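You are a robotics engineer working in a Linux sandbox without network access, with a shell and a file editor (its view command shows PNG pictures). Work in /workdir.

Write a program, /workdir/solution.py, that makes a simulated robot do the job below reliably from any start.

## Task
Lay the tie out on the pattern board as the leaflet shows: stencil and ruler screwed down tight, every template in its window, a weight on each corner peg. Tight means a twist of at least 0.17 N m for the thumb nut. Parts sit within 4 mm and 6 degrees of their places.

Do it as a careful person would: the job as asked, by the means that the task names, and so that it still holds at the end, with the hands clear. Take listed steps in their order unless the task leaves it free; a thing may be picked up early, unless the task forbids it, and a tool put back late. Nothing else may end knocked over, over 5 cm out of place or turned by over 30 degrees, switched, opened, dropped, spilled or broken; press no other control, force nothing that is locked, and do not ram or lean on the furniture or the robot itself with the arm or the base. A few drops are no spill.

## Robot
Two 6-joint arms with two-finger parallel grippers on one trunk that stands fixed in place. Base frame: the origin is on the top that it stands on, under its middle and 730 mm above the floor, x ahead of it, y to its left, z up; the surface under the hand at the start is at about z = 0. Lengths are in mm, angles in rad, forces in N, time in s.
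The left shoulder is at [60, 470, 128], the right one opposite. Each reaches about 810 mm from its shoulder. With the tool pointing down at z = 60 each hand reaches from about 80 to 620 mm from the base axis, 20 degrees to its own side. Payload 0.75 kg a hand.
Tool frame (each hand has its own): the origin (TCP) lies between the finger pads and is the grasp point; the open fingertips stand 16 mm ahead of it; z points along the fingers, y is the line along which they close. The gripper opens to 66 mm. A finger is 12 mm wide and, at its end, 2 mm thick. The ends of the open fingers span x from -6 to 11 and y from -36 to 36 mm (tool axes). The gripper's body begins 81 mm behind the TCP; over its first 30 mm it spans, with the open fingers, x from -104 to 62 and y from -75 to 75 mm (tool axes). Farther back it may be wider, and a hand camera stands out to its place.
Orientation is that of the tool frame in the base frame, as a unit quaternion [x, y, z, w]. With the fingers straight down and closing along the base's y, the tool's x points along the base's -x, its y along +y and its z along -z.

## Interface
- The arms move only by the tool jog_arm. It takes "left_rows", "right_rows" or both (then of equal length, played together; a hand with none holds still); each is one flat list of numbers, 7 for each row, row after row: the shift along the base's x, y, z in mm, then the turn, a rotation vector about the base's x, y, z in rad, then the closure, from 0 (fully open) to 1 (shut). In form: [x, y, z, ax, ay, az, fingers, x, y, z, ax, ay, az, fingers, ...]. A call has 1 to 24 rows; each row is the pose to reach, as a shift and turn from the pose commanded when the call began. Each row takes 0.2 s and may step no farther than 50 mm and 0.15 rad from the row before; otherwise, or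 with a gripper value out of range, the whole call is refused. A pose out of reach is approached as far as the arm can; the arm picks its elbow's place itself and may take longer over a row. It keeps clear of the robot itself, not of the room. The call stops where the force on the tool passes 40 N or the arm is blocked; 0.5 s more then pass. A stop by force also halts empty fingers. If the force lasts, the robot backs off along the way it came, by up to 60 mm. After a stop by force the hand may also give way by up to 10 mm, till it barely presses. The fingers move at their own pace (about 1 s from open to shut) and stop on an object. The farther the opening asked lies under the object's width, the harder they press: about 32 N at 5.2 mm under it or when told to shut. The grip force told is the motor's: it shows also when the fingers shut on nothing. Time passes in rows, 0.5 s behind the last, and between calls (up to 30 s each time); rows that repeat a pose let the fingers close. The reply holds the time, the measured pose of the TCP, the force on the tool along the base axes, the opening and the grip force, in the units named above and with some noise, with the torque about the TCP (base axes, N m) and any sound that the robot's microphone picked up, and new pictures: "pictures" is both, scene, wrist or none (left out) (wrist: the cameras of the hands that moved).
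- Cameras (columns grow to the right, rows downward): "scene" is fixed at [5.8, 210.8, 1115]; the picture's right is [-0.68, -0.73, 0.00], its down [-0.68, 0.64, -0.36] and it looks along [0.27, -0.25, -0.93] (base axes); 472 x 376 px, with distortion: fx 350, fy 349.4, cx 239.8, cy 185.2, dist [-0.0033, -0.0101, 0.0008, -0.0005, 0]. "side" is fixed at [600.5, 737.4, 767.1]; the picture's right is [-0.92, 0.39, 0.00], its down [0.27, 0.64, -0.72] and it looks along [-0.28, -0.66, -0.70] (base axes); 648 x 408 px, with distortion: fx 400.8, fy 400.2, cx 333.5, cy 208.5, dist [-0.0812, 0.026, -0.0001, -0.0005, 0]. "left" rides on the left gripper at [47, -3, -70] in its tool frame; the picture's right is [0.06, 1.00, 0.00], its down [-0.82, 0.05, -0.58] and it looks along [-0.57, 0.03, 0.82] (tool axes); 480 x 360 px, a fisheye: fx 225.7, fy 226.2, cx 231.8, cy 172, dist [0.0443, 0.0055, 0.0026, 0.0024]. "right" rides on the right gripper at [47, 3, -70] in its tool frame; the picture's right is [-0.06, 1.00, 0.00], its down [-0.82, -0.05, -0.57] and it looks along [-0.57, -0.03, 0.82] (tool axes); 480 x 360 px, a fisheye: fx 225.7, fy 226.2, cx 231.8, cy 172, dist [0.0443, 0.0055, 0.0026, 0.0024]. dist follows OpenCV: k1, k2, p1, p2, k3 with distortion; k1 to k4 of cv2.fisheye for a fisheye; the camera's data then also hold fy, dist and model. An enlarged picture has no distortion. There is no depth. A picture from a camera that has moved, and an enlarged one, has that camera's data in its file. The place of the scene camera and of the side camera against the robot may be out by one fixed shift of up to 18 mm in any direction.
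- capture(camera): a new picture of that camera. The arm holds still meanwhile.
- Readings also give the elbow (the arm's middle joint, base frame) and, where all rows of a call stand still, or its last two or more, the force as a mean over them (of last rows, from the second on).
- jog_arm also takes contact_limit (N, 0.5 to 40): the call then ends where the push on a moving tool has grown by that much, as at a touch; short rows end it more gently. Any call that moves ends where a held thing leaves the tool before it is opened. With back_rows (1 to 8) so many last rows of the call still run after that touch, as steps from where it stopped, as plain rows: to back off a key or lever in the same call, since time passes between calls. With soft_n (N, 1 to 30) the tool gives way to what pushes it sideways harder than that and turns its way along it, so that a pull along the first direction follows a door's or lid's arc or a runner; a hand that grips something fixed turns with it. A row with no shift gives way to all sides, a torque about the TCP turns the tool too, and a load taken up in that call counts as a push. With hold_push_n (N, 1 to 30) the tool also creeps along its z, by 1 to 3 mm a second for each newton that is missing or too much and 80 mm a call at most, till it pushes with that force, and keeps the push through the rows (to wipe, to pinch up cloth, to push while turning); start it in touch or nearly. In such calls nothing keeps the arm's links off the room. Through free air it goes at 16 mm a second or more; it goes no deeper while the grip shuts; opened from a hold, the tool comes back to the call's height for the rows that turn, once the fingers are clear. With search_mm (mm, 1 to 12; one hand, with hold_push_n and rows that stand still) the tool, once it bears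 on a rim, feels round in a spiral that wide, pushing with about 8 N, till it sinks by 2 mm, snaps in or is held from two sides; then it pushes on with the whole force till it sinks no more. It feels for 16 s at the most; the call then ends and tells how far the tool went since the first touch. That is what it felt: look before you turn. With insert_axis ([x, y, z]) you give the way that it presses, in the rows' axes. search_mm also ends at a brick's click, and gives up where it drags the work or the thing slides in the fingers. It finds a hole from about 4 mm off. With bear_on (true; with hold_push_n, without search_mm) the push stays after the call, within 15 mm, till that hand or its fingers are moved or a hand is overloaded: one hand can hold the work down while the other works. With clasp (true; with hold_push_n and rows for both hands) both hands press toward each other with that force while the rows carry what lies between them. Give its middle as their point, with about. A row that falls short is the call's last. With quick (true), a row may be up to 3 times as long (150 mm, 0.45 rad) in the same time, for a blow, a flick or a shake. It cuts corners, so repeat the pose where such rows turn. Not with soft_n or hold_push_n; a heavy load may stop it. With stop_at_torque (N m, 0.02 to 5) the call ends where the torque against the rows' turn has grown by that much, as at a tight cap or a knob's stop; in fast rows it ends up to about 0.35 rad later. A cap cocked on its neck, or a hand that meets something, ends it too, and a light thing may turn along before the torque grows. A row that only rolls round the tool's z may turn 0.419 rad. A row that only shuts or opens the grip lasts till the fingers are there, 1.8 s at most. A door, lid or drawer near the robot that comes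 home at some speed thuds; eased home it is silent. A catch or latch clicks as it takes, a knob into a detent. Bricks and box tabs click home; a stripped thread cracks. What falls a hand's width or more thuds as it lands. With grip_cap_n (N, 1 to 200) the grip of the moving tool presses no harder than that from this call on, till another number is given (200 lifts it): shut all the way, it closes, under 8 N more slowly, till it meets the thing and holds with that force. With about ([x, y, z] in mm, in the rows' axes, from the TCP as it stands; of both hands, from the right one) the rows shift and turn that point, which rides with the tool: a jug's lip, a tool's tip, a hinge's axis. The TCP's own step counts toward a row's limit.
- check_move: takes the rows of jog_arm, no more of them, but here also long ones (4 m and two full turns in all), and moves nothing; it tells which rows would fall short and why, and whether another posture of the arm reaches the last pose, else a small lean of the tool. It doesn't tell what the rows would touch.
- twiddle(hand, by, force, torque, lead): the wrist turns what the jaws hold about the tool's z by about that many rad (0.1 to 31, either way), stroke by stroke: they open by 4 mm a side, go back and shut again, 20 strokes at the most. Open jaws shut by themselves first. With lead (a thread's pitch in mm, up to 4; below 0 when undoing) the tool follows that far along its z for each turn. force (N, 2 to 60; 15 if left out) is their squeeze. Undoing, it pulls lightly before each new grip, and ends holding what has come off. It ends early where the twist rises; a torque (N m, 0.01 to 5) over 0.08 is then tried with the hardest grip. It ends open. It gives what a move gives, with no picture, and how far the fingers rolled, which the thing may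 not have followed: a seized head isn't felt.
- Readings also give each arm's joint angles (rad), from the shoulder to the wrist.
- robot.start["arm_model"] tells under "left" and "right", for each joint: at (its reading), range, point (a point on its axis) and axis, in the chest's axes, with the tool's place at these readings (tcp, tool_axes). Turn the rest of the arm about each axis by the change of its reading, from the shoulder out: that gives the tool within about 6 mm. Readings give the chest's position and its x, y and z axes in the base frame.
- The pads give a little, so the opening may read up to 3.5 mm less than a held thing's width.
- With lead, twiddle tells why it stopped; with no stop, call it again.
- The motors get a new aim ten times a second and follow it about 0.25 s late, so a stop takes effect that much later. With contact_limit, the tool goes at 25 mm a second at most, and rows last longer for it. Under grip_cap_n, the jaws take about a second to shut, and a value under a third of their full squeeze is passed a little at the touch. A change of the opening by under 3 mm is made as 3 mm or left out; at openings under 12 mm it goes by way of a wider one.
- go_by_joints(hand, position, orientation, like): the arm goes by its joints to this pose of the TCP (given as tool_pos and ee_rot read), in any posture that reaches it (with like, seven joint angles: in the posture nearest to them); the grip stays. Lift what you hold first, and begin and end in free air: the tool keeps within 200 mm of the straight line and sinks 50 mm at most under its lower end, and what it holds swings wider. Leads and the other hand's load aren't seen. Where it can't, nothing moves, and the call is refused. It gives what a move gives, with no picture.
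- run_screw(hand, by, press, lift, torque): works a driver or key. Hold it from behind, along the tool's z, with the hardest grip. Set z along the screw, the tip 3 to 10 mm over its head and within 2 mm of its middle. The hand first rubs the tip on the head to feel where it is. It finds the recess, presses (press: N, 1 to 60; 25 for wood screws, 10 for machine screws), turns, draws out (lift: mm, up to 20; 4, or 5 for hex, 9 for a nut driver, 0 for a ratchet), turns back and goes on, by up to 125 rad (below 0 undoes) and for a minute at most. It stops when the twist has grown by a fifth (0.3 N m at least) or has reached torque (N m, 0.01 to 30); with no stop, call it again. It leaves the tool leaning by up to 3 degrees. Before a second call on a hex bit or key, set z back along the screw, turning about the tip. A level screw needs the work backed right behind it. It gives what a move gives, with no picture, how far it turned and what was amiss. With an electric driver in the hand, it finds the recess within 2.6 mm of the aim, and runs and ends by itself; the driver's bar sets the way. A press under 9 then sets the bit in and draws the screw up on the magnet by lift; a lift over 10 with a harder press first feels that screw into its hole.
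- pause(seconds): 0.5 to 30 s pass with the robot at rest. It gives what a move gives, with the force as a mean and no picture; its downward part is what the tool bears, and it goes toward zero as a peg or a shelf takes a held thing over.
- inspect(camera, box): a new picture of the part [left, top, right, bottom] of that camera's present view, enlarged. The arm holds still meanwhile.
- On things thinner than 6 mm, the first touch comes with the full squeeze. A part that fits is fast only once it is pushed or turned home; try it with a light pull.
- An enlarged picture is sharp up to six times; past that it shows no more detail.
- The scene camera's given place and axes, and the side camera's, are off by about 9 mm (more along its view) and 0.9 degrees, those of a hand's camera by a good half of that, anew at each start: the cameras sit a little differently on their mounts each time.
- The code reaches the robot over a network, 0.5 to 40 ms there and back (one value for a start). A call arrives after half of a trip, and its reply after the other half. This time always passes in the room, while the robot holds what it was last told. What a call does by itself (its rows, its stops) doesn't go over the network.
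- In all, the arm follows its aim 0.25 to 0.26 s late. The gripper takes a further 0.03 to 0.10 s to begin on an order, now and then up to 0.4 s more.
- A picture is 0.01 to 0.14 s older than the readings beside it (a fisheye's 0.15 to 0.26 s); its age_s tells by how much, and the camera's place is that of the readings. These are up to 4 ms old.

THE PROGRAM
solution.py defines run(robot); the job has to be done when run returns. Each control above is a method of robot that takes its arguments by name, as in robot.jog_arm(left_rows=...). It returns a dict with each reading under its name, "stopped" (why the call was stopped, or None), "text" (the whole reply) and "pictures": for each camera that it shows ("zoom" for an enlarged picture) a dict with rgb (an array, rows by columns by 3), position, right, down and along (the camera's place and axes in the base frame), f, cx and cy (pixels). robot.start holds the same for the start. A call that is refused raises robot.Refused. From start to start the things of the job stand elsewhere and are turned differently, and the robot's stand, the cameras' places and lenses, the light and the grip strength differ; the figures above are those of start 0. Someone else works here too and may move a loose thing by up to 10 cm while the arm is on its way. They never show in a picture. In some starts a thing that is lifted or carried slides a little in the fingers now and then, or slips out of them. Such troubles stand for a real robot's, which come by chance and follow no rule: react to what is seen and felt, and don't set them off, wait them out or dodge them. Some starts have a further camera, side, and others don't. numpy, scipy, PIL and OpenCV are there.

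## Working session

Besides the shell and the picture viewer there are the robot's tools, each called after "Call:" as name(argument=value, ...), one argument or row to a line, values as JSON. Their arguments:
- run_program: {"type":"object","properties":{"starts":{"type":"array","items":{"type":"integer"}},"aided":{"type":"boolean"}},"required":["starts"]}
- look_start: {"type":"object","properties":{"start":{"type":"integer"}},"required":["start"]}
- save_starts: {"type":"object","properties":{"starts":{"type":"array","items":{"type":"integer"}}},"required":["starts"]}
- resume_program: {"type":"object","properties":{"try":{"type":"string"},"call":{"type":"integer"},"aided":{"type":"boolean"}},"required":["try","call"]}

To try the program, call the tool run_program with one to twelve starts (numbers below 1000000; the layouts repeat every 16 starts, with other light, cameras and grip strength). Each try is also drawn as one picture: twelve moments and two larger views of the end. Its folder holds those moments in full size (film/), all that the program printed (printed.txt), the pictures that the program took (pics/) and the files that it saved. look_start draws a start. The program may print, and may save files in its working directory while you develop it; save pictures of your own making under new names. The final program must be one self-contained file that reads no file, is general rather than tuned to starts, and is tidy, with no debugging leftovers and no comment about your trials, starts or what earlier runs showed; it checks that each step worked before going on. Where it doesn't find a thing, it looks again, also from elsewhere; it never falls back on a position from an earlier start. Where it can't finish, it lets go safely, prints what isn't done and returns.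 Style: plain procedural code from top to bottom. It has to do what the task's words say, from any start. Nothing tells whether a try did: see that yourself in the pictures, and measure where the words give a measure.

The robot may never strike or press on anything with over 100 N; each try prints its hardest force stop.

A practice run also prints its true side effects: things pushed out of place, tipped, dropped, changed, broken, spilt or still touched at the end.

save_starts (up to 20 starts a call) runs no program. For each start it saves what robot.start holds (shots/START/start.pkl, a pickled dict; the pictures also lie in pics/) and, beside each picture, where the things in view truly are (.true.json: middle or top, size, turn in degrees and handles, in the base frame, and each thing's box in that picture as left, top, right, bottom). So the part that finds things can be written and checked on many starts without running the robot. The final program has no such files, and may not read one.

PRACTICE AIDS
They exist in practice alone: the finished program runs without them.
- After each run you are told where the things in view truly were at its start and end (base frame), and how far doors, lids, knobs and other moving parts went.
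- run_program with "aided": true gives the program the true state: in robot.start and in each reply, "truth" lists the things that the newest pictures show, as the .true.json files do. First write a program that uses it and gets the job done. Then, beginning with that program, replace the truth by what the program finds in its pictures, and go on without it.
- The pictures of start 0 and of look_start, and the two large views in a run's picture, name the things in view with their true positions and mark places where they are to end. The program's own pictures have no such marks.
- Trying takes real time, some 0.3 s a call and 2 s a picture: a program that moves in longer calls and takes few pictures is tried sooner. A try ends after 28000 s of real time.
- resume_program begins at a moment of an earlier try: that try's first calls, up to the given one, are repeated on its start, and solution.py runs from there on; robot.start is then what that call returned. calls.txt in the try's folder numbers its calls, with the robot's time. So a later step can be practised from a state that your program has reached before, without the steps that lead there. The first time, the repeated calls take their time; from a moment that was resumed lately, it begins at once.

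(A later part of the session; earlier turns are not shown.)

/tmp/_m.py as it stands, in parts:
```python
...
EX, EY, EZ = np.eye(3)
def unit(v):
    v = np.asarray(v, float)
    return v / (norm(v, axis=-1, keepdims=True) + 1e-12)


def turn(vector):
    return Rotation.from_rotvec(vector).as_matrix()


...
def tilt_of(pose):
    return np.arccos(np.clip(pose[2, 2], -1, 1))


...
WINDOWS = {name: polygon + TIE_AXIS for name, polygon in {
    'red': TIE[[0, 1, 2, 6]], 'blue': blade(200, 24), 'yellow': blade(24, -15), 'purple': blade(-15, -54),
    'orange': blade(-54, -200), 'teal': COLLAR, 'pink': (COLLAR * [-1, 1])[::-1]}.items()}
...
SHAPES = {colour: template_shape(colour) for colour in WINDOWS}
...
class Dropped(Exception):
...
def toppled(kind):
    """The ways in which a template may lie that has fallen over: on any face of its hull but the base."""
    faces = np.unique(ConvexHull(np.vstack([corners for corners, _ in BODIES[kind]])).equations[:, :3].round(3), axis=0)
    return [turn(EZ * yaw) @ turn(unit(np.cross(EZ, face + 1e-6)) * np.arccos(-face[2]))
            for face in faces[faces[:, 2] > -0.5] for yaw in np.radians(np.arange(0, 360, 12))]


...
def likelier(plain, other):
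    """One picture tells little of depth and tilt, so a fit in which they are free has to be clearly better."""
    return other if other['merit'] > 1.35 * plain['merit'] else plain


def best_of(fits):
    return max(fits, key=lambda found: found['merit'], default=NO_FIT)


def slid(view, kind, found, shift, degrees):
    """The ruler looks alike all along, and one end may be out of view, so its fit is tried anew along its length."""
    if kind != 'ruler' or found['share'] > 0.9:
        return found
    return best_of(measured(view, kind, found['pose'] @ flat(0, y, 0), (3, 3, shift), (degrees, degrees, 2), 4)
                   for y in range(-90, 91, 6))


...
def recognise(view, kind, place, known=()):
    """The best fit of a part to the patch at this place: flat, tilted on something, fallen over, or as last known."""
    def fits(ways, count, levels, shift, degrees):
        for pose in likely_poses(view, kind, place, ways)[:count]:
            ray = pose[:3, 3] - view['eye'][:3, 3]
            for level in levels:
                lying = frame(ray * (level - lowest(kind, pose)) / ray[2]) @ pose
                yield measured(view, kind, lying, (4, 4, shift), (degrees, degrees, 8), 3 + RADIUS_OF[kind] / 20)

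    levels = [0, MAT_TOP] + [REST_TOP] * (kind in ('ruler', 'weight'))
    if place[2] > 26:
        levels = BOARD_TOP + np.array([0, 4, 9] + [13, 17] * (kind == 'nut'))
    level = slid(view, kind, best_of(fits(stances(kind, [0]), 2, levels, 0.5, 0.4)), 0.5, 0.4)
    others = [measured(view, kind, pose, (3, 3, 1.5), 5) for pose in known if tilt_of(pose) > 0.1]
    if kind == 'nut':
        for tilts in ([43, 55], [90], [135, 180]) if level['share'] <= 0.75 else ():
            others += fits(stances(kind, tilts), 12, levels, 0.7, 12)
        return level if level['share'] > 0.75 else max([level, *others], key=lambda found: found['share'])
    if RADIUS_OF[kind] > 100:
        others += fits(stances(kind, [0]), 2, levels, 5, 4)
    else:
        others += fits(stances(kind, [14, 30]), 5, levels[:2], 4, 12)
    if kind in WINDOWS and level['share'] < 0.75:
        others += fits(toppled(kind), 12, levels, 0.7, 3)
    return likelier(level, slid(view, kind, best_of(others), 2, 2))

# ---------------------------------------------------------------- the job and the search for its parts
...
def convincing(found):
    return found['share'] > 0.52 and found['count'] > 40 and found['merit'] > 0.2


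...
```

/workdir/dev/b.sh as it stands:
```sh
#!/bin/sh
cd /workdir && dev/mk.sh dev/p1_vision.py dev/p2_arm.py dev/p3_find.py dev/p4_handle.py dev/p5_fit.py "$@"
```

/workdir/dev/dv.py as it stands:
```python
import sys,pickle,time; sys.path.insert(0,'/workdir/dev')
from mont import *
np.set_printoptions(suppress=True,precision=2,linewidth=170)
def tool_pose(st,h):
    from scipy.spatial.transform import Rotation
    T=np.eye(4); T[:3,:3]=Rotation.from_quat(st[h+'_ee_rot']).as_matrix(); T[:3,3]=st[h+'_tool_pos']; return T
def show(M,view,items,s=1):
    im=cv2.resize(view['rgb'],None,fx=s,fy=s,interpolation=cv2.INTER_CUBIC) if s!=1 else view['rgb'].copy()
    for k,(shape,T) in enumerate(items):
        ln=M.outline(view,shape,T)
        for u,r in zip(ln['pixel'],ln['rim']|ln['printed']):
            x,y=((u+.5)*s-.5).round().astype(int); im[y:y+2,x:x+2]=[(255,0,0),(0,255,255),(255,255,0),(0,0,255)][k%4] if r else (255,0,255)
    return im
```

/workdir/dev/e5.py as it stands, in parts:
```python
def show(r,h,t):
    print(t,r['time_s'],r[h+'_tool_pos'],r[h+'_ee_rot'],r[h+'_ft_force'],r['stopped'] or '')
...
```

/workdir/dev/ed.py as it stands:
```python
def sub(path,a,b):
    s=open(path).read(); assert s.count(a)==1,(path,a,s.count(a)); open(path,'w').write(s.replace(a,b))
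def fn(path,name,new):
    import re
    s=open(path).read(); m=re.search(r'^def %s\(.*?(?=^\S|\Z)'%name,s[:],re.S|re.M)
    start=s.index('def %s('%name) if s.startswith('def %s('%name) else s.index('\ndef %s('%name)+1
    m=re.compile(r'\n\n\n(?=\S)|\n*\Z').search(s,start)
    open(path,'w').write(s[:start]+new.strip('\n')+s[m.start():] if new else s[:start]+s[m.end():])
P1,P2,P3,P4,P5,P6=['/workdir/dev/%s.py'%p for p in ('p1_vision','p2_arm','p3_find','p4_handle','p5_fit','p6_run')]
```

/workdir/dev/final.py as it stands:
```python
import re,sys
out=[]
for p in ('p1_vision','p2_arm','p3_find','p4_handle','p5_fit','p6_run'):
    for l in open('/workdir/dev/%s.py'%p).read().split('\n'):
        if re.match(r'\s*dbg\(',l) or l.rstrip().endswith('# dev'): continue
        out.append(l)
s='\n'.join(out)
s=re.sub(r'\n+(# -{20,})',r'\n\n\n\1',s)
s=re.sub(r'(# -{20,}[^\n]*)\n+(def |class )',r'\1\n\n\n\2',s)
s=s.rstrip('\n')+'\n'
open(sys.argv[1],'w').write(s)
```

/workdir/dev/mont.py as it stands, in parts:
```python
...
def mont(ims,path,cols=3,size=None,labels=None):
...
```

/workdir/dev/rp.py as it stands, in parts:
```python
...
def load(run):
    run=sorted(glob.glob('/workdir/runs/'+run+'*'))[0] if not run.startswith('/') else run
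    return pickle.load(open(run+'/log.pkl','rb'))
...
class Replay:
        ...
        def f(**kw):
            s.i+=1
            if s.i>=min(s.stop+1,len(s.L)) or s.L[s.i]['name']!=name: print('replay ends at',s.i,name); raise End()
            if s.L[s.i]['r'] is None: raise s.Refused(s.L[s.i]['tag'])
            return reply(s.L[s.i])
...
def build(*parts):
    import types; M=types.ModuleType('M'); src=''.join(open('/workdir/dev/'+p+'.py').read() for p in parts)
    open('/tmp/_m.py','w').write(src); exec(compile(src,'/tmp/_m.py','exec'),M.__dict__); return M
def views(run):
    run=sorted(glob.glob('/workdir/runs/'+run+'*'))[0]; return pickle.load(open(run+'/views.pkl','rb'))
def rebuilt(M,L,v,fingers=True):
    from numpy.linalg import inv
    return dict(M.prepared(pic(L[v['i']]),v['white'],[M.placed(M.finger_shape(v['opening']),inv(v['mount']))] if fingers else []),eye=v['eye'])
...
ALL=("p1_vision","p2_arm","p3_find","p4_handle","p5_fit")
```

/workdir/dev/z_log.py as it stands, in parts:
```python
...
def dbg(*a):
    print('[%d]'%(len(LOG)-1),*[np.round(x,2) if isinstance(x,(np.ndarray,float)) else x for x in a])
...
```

Call:
resume_program(
  try="036_start50",
  call=195,
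)

```text
start 50: the program ran to its end; ended at 1032 s after 455 calls; force stops 0; side effects: none; picture: runs/039_start50/film.png
truly, at the start (base frame, mm): pattern board middle [395.0, -10.0, 28.0], turned -90.0 degrees; tie stencil middle [334.0, 358.0, 21.0], turned -81.0 degrees; guide ruler middle [230.0, -10.0, 20.0], turned -90.0 degrees; knot template middle [391.0, -336.0, 21.0], turned -70.0 degrees; upper blade template middle [483.0, -268.0, 21.0], turned -110.0 degrees; middle blade template middle [306.0, -381.0, 21.0], turned 81.0 degrees; lower blade template middle [310.0, -260.0, 21.0], turned -100.0 degrees; tip template middle [402.0, -426.0, 21.0], turned 146.0 degrees; collar template middle [475.0, -335.0, 21.0], turned -110.0 degrees; collar template middle [498.0, -423.0, 21.0], turned -149.0 degrees; pattern weight middle [228.0, 175.0, 20.0], turned -90.0 degrees; pattern weight middle [228.0, -195.0, 20.0], turned -90.0 degrees; pattern weight middle [228.0, -285.0, 20.0], turned -90.0 degrees; pattern weight middle [228.0, -375.0, 20.0], turned -90.0 degrees; thumb nut middle [177.0, 364.0, 11.0], turned -17.0 degrees; thumb nut middle [133.0, 351.0, 8.0], turned -48.0 degrees
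truly, at the end (base frame, mm): pattern board middle [389.0, -14.0, 28.0], turned -90.0 degrees; tie stencil middle [389.0, -13.0, 37.0], turned -90.0 degrees; guide ruler middle [326.0, -14.0, 31.0], turned -90.0 degrees; knot template middle [391.0, -337.0, 21.0], turned -70.0 degrees; upper blade template middle [483.0, -268.0, 21.0], turned -110.0 degrees; middle blade template middle [306.0, -381.0, 21.0], turned 81.0 degrees; lower blade template middle [310.0, -260.0, 21.0], turned -100.0 degrees; tip template middle [402.0, -426.0, 21.0], turned 146.0 degrees; collar template middle [474.0, -335.0, 21.0], turned -110.0 degrees; collar template middle [498.0, -424.0, 21.0], turned -149.0 degrees; pattern weight middle [228.0, 175.0, 20.0], turned -90.0 degrees; pattern weight middle [228.0, -195.0, 20.0], turned -90.0 degrees; pattern weight middle [228.0, -285.0, 20.0], turned -90.0 degrees; pattern weight middle [228.0, -375.0, 20.0], turned -90.0 degrees; thumb nut middle [327.0, 82.0, 41.0], turned -10.0 degrees; thumb nut middle [326.0, -108.0, 41.0], turned -27.0 degrees
['blue', 'red', 'orange', 'purple', 'yellow', 'teal', 'pink', 'weight', 'weight', 'weight', 'weight']
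```

Call:
resume_program(
  try="036_start46",
  call=334,
)

```text
start 46: the program ran to its end; ended at 1533 s after 704 calls; force stops 0; side effects: none; picture: runs/040_start46/film.png
truly, at the start (base frame, mm): pattern board middle [392.0, 20.0, 28.0], turned -89.0 degrees; tie stencil middle [390.0, 432.0, 21.0], turned 158.0 degrees; guide ruler middle [227.0, 16.0, 20.0], turned -89.0 degrees; knot template middle [330.0, -309.0, 21.0], turned -152.0 degrees; upper blade template middle [404.0, -239.0, 21.0], turned -12.0 degrees; middle blade template middle [315.0, -380.0, 21.0], turned -79.0 degrees; lower blade template middle [312.0, -232.0, 21.0], turned -99.0 degrees; tip template middle [451.0, -419.0, 21.0], turned -172.0 degrees; collar template middle [419.0, -310.0, 21.0], turned 145.0 degrees; collar template middle [530.0, -385.0, 17.0], turned 23.0 degrees; pattern weight middle [222.0, 201.0, 20.0], turned -89.0 degrees; pattern weight middle [229.0, -169.0, 20.0], turned -89.0 degrees; pattern weight middle [231.0, -259.0, 20.0], turned -89.0 degrees; pattern weight middle [233.0, -349.0, 20.0], turned -89.0 degrees; thumb nut middle [70.0, 120.0, 8.0], turned 63.0 degrees; thumb nut middle [183.0, 424.0, 17.0], turned -43.0 degrees
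truly, at the end (base frame, mm): pattern board middle [389.0, 19.0, 28.0], turned -89.0 degrees; tie stencil middle [389.0, 18.0, 37.0], turned -89.0 degrees; guide ruler middle [326.0, 17.0, 31.0], turned -89.0 degrees; knot template middle [411.0, 101.0, 37.0], turned -89.0 degrees; upper blade template middle [412.0, 59.0, 37.0], turned -89.0 degrees; middle blade template middle [413.0, 23.0, 37.0], turned -89.0 degrees; lower blade template middle [414.0, -19.0, 37.0], turned -89.0 degrees; tip template middle [412.0, -55.0, 37.0], turned -90.0 degrees; collar template middle [373.0, 97.0, 37.0], turned -89.0 degrees; collar template middle [447.0, 99.0, 37.0], turned -89.0 degrees; pattern weight middle [222.0, 201.0, 20.0], turned -89.0 degrees; pattern weight middle [229.0, -169.0, 20.0], turned -89.0 degrees; pattern weight middle [231.0, -259.0, 20.0], turned -89.0 degrees; pattern weight middle [233.0, -348.0, 20.0], turned -89.0 degrees; thumb nut middle [325.0, 113.0, 41.0], turned -4.0 degrees; thumb nut middle [328.0, -77.0, 41.0], turned -107.0 degrees
['weight', 'weight', 'weight', 'weight']
```

```bash
cd /workdir; for r in 039_start50 040_start46; do echo == $r; grep "INSTALL\|STAND\|DROP\|REFUSED\|at grip\|closed\|TOPPLED\|RESULT\|reach\|spot\|locate\|set down\|passed" runs/$r/dbg.txt | cut -c1-130; done; python3 - <<'E'
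import pickle
for r in ('039_start50','040_start46'):
    L=pickle.load(open('/workdir/runs/%s/log.pkl'%r,'rb')); c=[(i,"body" in e['r']['text']) for i,e in enumerate(L) if e['name']=='check_move' and e['r']]; print(r,len(c),sum(b for i,b in c))
E
```

```text
== 039_start50
[2] STAND UP nut left 9.48 54.06 11.46 [[-0.41  0.   -0.91 13.84]
[8] locate nut 0.88 106 0.45 [180.58 366.36   6.37] [-0.47  0.83 -1.35] 54.05
[11] at grip [1.07 0.65 0.11 0.3 ]
[12] closed 23.8 [1.2  0.05 0.66 0.13]
[19] set down [ 0.65 -0.26  0.37]
[26] spot nut [393.53 283.43  14.  ] 1.0 80 0.66 0.13 [394.9  283.5   10.12]
[26] INSTALL nut left 0.0 False 24.7 0.0
[31] locate nut 1.0 80 0.57 [395.06 283.52   9.4 ] [ 0.16  0.03 -0.72] 0.13
[33] at grip [0.3  0.64 0.12 0.2 ]
[34] closed 23.5 [0.69 0.43 0.16 0.16]
RESULT nut True
[149] INSTALL nut left 0.98 True 24.7 11.46
[154] locate nut 0.88 70 0.43 [130.98 353.11  -0.58] [-0.52  0.92 -1.34] 0.03
[156] at grip [0.93 1.05 0.1  0.3 ]
[157] closed 23.8 [0.72 0.86 0.11 0.18]
[164] set down [ 1.12 -0.06  0.72]
[167] INSTALL nut right 0.01 False 24.7 0.0
[176] locate nut 0.82 66 0.39 [140.14   0.46   0.82] [-0.86 -0.04 -0.11] 0.34
[178] at grip [1.22 0.91 0.05 0.19]
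[179] closed 23.8 [1.57 2.52 0.04 0.44]
RESULT nut True
== 040_start46
[2] INSTALL nut left 1.21 True 24.7 11.46
[8] locate nut 1.0 80 0.56 [181.01 422.98   8.41] [-2.26  0.74 -0.99] 0.08
[10] at grip [0.33 0.42 0.1  0.23]
[11] closed 23.5 [0.08 0.07 0.11 0.14]
[18] set down [-1.37  0.83  0.51]
[21] INSTALL nut right 0.01 False 24.7 0.0
[30] locate nut 1.0 80 0.43 [137.78   1.81   0.33] [-0.87  1.13 -0.16] 0.18
[33] at grip [0.79 0.75 0.12 0.7 ]
[34] closed 23.5 [0.37 0.87 0.01 0.63]
RESULT nut True
[151] locate blue 1.0 166 0.45 [ 399.93 -238.56   10.19] [-0.14 -0.25  0.65] 0.22
[154] at grip [1.3  0.55 0.19 0.32]
[155] closed 8.8 [1.26 0.23 0.35 0.11]
[181] spot blue [ 104.17 -174.5    14.  ] 0.87 152 0.61 120.15 [ 103.51 -179.35   17.03]
[181] TOPPLED blue 120.15
[181] STAND UP blue left 1.17 120.15 30.15 [[ 0.92  0.   -0.39  9.97]
[187] locate blue 0.82 195 0.49 [ 105.74 -181.38   17.9 ] [ 2.23 -2.03  0.87] 120.58
[190] at grip [1.07 0.77 0.35 0.53]
[191] closed 6.8 [1.27 0.44 0.46 0.5 ]
[199] set down [ 1.09 -2.76 -1.02]
[206] spot blue [377.68 306.1   14.  ] 0.93 142 0.33 0.68 [377.93 305.43   9.17]
[206] INSTALL blue left 0.02 False 14 0.0
[210] locate blue 1.0 109 0.39 [376.83 305.36   9.84] [-1.1  -0.07  0.67] 0.51
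[213] at grip [0.82 0.64 0.21 0.59]
[214] closed 12.8 [1.19 0.53 0.21 0.68]
RESULT blue True
[241] locate red 1.0 151 0.41 [ 329.83 -308.32    9.68] [-0.06  0.86  0.35] 0.81
[244] at grip [1.08 0.08 0.11 0.28]
[245] closed 12.8 [0.88 0.08 0.11 0.28]
[258] spot red [358.79 -27.65  38.8 ] 0.99 126 0.44 10.43 [358.17 -27.28  33.86]
[258] TOPPLED red 10.43
[258] INSTALL red left 1.41 False 14 11.46
  [261] left hand out of reach, approached as far as the arm can: row 8 (row 8: joint 6 at its end (1 is at the shoulder); short b
  [262] left hand out of reach, approached as far as the arm can: row 1 (row 1: joint 6 at its end (1 is at the shoulder); short b
[264] locate red 0.7 102 0.42 [360.02 -28.89  45.6 ] [ 1.85 -1.61 11.75] 165.9
[264] STAND UP red None inf 165.9 None None
[269] spot red [356.45 -24.7   38.8 ] 0.85 105 0.38 7.75 [358.12 -28.51  29.49]
[269] INSTALL red left 1.12 False 14 11.46
[274] locate red 0.97 113 0.43 [358.15 -29.28  32.21] [ 0.03 -0.77  2.72] 10.98
[278] at grip [1.29 0.7  0.   0.23]
[279] closed 12.9 [1.5  0.5  0.01 0.14]
RESULT red True
[308] locate orange 1.0 192 0.47 [ 449.69 -414.54   10.61] [-0.82  1.08  1.58] 0.82
[312] at grip [0.8  0.68 0.3  0.57]
[313] closed 12.8 [0.8  0.58 0.3  0.68]
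[326] spot orange [ 415.17 -333.48   14.  ] 0.95 212 0.41 43.1 [ 417.56 -328.26   24.85]
[326] TOPPLED orange 43.1
[326] INSTALL orange right 1.87 False 10 11.46
[329] locate orange 0.97 149 0.52 [ 416.9  -327.71   26.45] [-0.66  0.55  1.6 ] 43.27
[331] at grip [0.36 0.35 0.43 0.32]
[332] closed 8.9 [0.8  1.22 0.2  0.22]
RESULT orange True
[357] locate purple 0.98 185 0.45 [ 310.65 -232.39    9.39] [0.01 0.24 0.53] 0.24
[360] at grip [0.7  0.2  0.2  0.82]
[361] closed 0.0 [0.39 0.1  0.04 0.82]
[363] INSTALL purple right 0.62 False 10 11.46
[367] locate purple 0.25 32 0.21 [ 319.22 -264.36   22.94] [  8.58 -31.97  13.55] 150.29
[371] spot purple [ 329.48 -286.97   14.  ] 1.0 167 0.41 0.44 [ 330.12 -286.57    9.75]
[371] INSTALL purple right 0.51 False 14 11.46
[374] locate purple 0.94 182 0.42 [ 329.19 -286.54    9.31] [-0.93  0.03 -0.43] 0.43
[377] at grip [0.67 0.49 0.34 0.6 ]
[378] closed 12.8 [0.53 0.39 0.34 0.6 ]
RESULT purple True
[407] locate yellow 1.0 173 0.52 [ 312.82 -379.2     9.35] [-0.2   1.23  0.19] 0.7
[412] at grip [0.5  0.44 0.02 0.26]
[413] closed 8.8 [0.67 0.94 0.1  0.22]
[426] spot yellow [ 415.69 -265.13   14.  ] 0.92 206 0.67 119.93 [ 409.25 -261.58   27.88]
[426] TOPPLED yellow 119.93
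[426] STAND UP yellow right 1.11 119.93 29.93 [[-0.91  0.   -0.42 14.27]
[429] locate yellow 0.91 217 0.67 [ 409.31 -260.4    28.67] [0.06 1.18 0.79] 119.74
[432] at grip [0.86 0.82 0.14 0.07]
[433] closed 6.8 [0.2  0.1  0.13 0.07]
[441] set down [-1.05  0.97  2.1 ]
[449] spot yellow [327.78 -75.11  38.8 ] 0.11 38 0.16 0.27 [324.88 -69.94  24.79]
[456] spot yellow [130.74  -0.57  14.  ] 0.89 193 0.32 0.27 [131.9    8.45  -0.15]
[456] INSTALL yellow left 1.18 False 14 0.0
[463] locate yellow 1.0 163 0.39 [133.43  10.18   0.74] [1.53 1.73 0.89] 1.26
[465] at grip [0.61 0.6  0.16 0.07]
[466] closed 12.8 [2.05 2.46 0.16 0.53]
RESULT yellow True
[523] locate teal 0.55 45 0.38 [ 526.94 -387.63   24.6 ] [ 7.04 -6.24  9.28] 175.89
[523] STAND UP teal None inf 175.89 None None
[539] spot teal [ 523.57 -385.2    14.  ] 0.94 182 0.56 28.03 [ 527.21 -387.24    3.33]
[539] INSTALL teal right 1.06 True 14 11.46
[543] locate teal 0.96 151 0.37 [ 523.49 -384.64    9.01] [-3.72  2.6   5.68] 27.13
[552] at grip [0.75 0.61 0.07 0.18]
[553] closed 12.8 [0.93 1.4  0.06 0.13]
[560] set down [ 1.65 -0.26  2.73]
[563] INSTALL teal left 0.31 False 10 0.0
[572] locate teal 0.79 128 0.34 [142.87  -0.52   0.92] [ 0.9  0.8 -1.9] 0.43
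[576] at grip [1.41 1.02 0.18 0.26]
[577] closed 8.8 [1.99 2.77 0.16 0.12]
RESULT teal True
[605] locate pink 1.0 176 0.46 [ 416.41 -310.31   10.38] [-0.58  0.92  0.83] 0.44
[607] at grip [0.52 0.53 0.22 0.13]
[608] closed 8.8 [0.64 0.24 0.22 0.1 ]
[621] spot pink [ 367.54 -351.66   14.  ] 0.94 186 0.57 90.27 [ 373.17 -354.7    20.  ]
[621] TOPPLED pink 90.27
[621] STAND UP pink right 0.5 90.27 14.33 [[ -0.48   0.    -0.88  26.35]
[624] locate pink 0.94 183 0.6 [ 372.03 -354.29   19.39] [-1.14  0.41 -0.61] 90.04
[628] at grip [1.08 0.28 0.01 0.63]
[629] closed 6.8 [1.57 0.06 0.41 0.78]
[636] set down [ 0.24 -0.62  0.02]
[643] spot pink [ 395.02 -277.94   14.  ] 0.77 138 0.35 0.79 [ 395.32 -278.14    9.87]
[643] INSTALL pink right 0.15 True 10 0.0
[646] locate pink 0.94 162 0.44 [ 395.06 -279.17   10.28] [-0.26 -1.03  0.41] 1.28
[648] at grip [0.34 0.2  0.11 0.1 ]
[649] closed 8.8 [0.65 0.29 0.23 0.21]
[656] set down [ 1.76 -0.14  0.47]
[659] INSTALL pink left 0.08 False 10 0.0
[668] locate pink 0.94 137 0.35 [142.03  -2.65   1.03] [ 0.72 -0.78  0.38] 0.89
[676] at grip [1.59 0.48 0.07 0.5 ]
[677] closed 8.8 [1.57 0.58 0.07 0.5 ]
RESULT pink True
039_start50 3 1
040_start46 2 1
```

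```bash
cd /workdir/dev; cat > m3.py <<'E'
from ed import *
sub(P3,'''    """The ways in which a template may lie that has fallen over: on any face of its hull but the base."""''','''    """The ways in which a template may lie that has fallen over: on a side face of its hull."""''')
sub(P3,"""turn(unit(np.cross(EZ, face + 1e-6)) * np.arccos(-face[2]))
            for face in faces[faces[:, 2] > -0.5] for""","""turn(unit(np.cross(EZ, face)) * np.arccos(-face[2]))
            for face in faces[np.abs(faces[:, 2]) < 0.88] for""")
sub(P3,"""    if kind in WINDOWS and level['share'] < 0.75:
        others += fits(toppled(kind), 12, levels, 0.7, 3)
    return likelier(level, slid(view, kind, best_of(others), 2, 2))
""","""    best = likelier(level, slid(view, kind, best_of(others), 2, 2))
    if kind in WINDOWS and best['share'] < 0.75:
        return likelier(best, best_of(fits(toppled(kind), 12, levels, 0.7, 3)))
    return best
""")
E
python3 m3.py; cat > t86.py <<'E'
from rp import *
from numpy.linalg import inv,norm
import re
np.set_printoptions(suppress=True,precision=2,linewidth=200)
M=build(*ALL)
ims=[];lab=[]
for run,lo,hi in (('040_start46',0,9999),('036_start42',730,830)):
    L=load(run); V={v['i']:v for v in views(run)}; last={}
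    for line in open('/workdir/runs/'+run+'/dbg.txt'):
        m=re.match(r'\[(\d+)\] (spot|locate) (\w+) (.*)',line)
        if not m or m[3] not in M.WINDOWS or not lo<=int(m[1])<=hi: continue
        i,kind=int(m[1]),m[3]; vec=[np.array(x.split(),float) for x in re.findall(r'\[([^\]]*)\]',m[4])]
        place=vec[0] if m[2]=='spot' else vec[0]-vec[1]+[0,0,5]
        w=rebuilt(M,L,V[i]); f=M.recognise(w,kind,place,[last[kind]] if m[2]=='locate' and kind in last else [])
        if M.convincing(f): last[kind]=f['pose']
        if M.tilt_of(f['pose'])>0.1 or f['share']<0.75: print(i,m[2],kind,'%.2f %d %.2f'%(f['share'],f['count'],f['merit']),f['pose'][:3,3],'tilt %.0f'%np.degrees(M.tilt_of(f['pose'])))
        if i in (181,258,264,326,426,523,539,621): ims.append(show(M,w,[(M.SHAPES[kind],inv(w['eye'])@f['pose'])])); lab.append(str(i))
mont(ims[:8],'/workdir/v/a1.png',4,None,lab)
L=load('040_start46')
for i in range(258,266):
    r=L[i]['r']
    if 'left_tool_pos' in r: print(i,L[i]['name'],len(L[i]['kw'].get('left_rows',[]))//7,np.array(r['left_tool_pos']),np.array(r['left_joint angles']),[l for l in r['text'].split('\n') if 'reach' in l])
E
python3 t86.py
```

```text
181 spot blue 0.87 152 0.61 [ 103.51 -179.35   17.03] tilt 120
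187 locate blue 0.82 196 0.49 [ 105.75 -181.38   17.9 ] tilt 121
258 spot red 0.99 126 0.44 [358.17 -27.29  33.86] tilt 10
264 locate red 0.78 118 0.37 [357.76 -28.44  32.41] tilt 10
269 spot red 0.77 107 0.37 [358.45 -29.38  28.74] tilt 8
274 locate red 0.98 140 0.42 [358.78 -29.39  33.18] tilt 9
326 spot orange 0.95 216 0.41 [ 417.55 -328.29   24.73] tilt 43
329 locate orange 0.97 148 0.52 [ 416.9  -327.71   26.44] tilt 43
367 locate purple 0.33 46 0.19 [ 315.03 -262.6    31.99] tilt 161
426 spot yellow 0.92 206 0.67 [ 409.25 -261.58   27.88] tilt 120
429 locate yellow 0.91 217 0.67 [ 409.29 -260.45   28.8 ] tilt 120
449 spot yellow 0.61 74 0.15 [330.9  -87.1   53.06] tilt 97
523 locate teal 0.96 122 0.32 [ 523.57 -384.47    8.13] tilt 29
539 spot teal 0.94 181 0.56 [ 527.22 -387.24    3.33] tilt 28
543 locate teal 0.95 138 0.37 [ 523.49 -384.56    8.62] tilt 27
621 spot pink 0.94 186 0.57 [ 373.17 -354.7    20.  ] tilt 90
624 locate pink 0.94 183 0.60 [ 372.03 -354.28   19.39] tilt 90
732 spot teal 0.92 137 0.45 [148.85   0.83  12.24] tilt 101
736 spot teal 0.83 114 0.37 [149.95   2.73  18.18] tilt 98
746 spot teal 0.86 129 0.54 [151.53   1.98  11.8 ] tilt 101
758 spot teal 0.72 176 0.48 [150.41   2.57  12.9 ] tilt 100
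763 spot teal 0.94 167 0.47 [149.42   1.4   10.95] tilt 101
799 spot teal 0.87 137 0.54 [151.38   2.03  11.81] tilt 101
810 spot teal 0.62 195 0.43 [151.3    3.35  12.37] tilt 100
815 spot teal 0.72 113 0.49 [150.17   1.88  10.46] tilt 101
259 jog_arm 0 [311.7 475.7 233.9] [ 0.02 -0.35  0.    1.91 -0.05  1.58  0.03] []
260 jog_arm 24 [428.2 194.2 158. ] [ 0.65  0.34  0.    1.35 -0.03  1.43  2.36] []
261 jog_arm 15 [408.   82.6 137.1] [ 0.84  0.57  0.    1.04 -0.02  1.49  3.05] ['left hand out of reach, approached as far as the arm can: row 8 (row 8: joint 6 at its end (1 is at the shoulder); short by 16.0 mm and 0.07 rad)']
262 jog_arm 10 [408.8  81.5 136.4] [ 0.84  0.58  0.    1.03 -0.02  1.49  3.06] ['left hand out of reach, approached as far as the arm can: row 1 (row 1: joint 6 at its end (1 is at the shoulder); short by 16.0 mm and 0.052 rad)']
263 jog_arm 3 [409.8  80.5 136.5] [ 0.84  0.58  0.    1.03 -0.02  1.48  3.06] []
265 jog_arm 24 [299.4 252.7 227. ] [ 0.77 -0.12  0.    1.71 -0.06  1.56  0.71] []
```

```bash
cd /workdir; dev/b.sh dev/p6_run.py; python3 dev/final.py /tmp/final.py; awk 'length>120' /tmp/final.py; python3 dev/unused.py /tmp/final.py; grep -l "could not be confirmed" runs/036*/dbg.txt
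```

```text
unused def run
undefined []
no docstring ['joined', 'placed', 'board_shape', 'inside', 'run']
```

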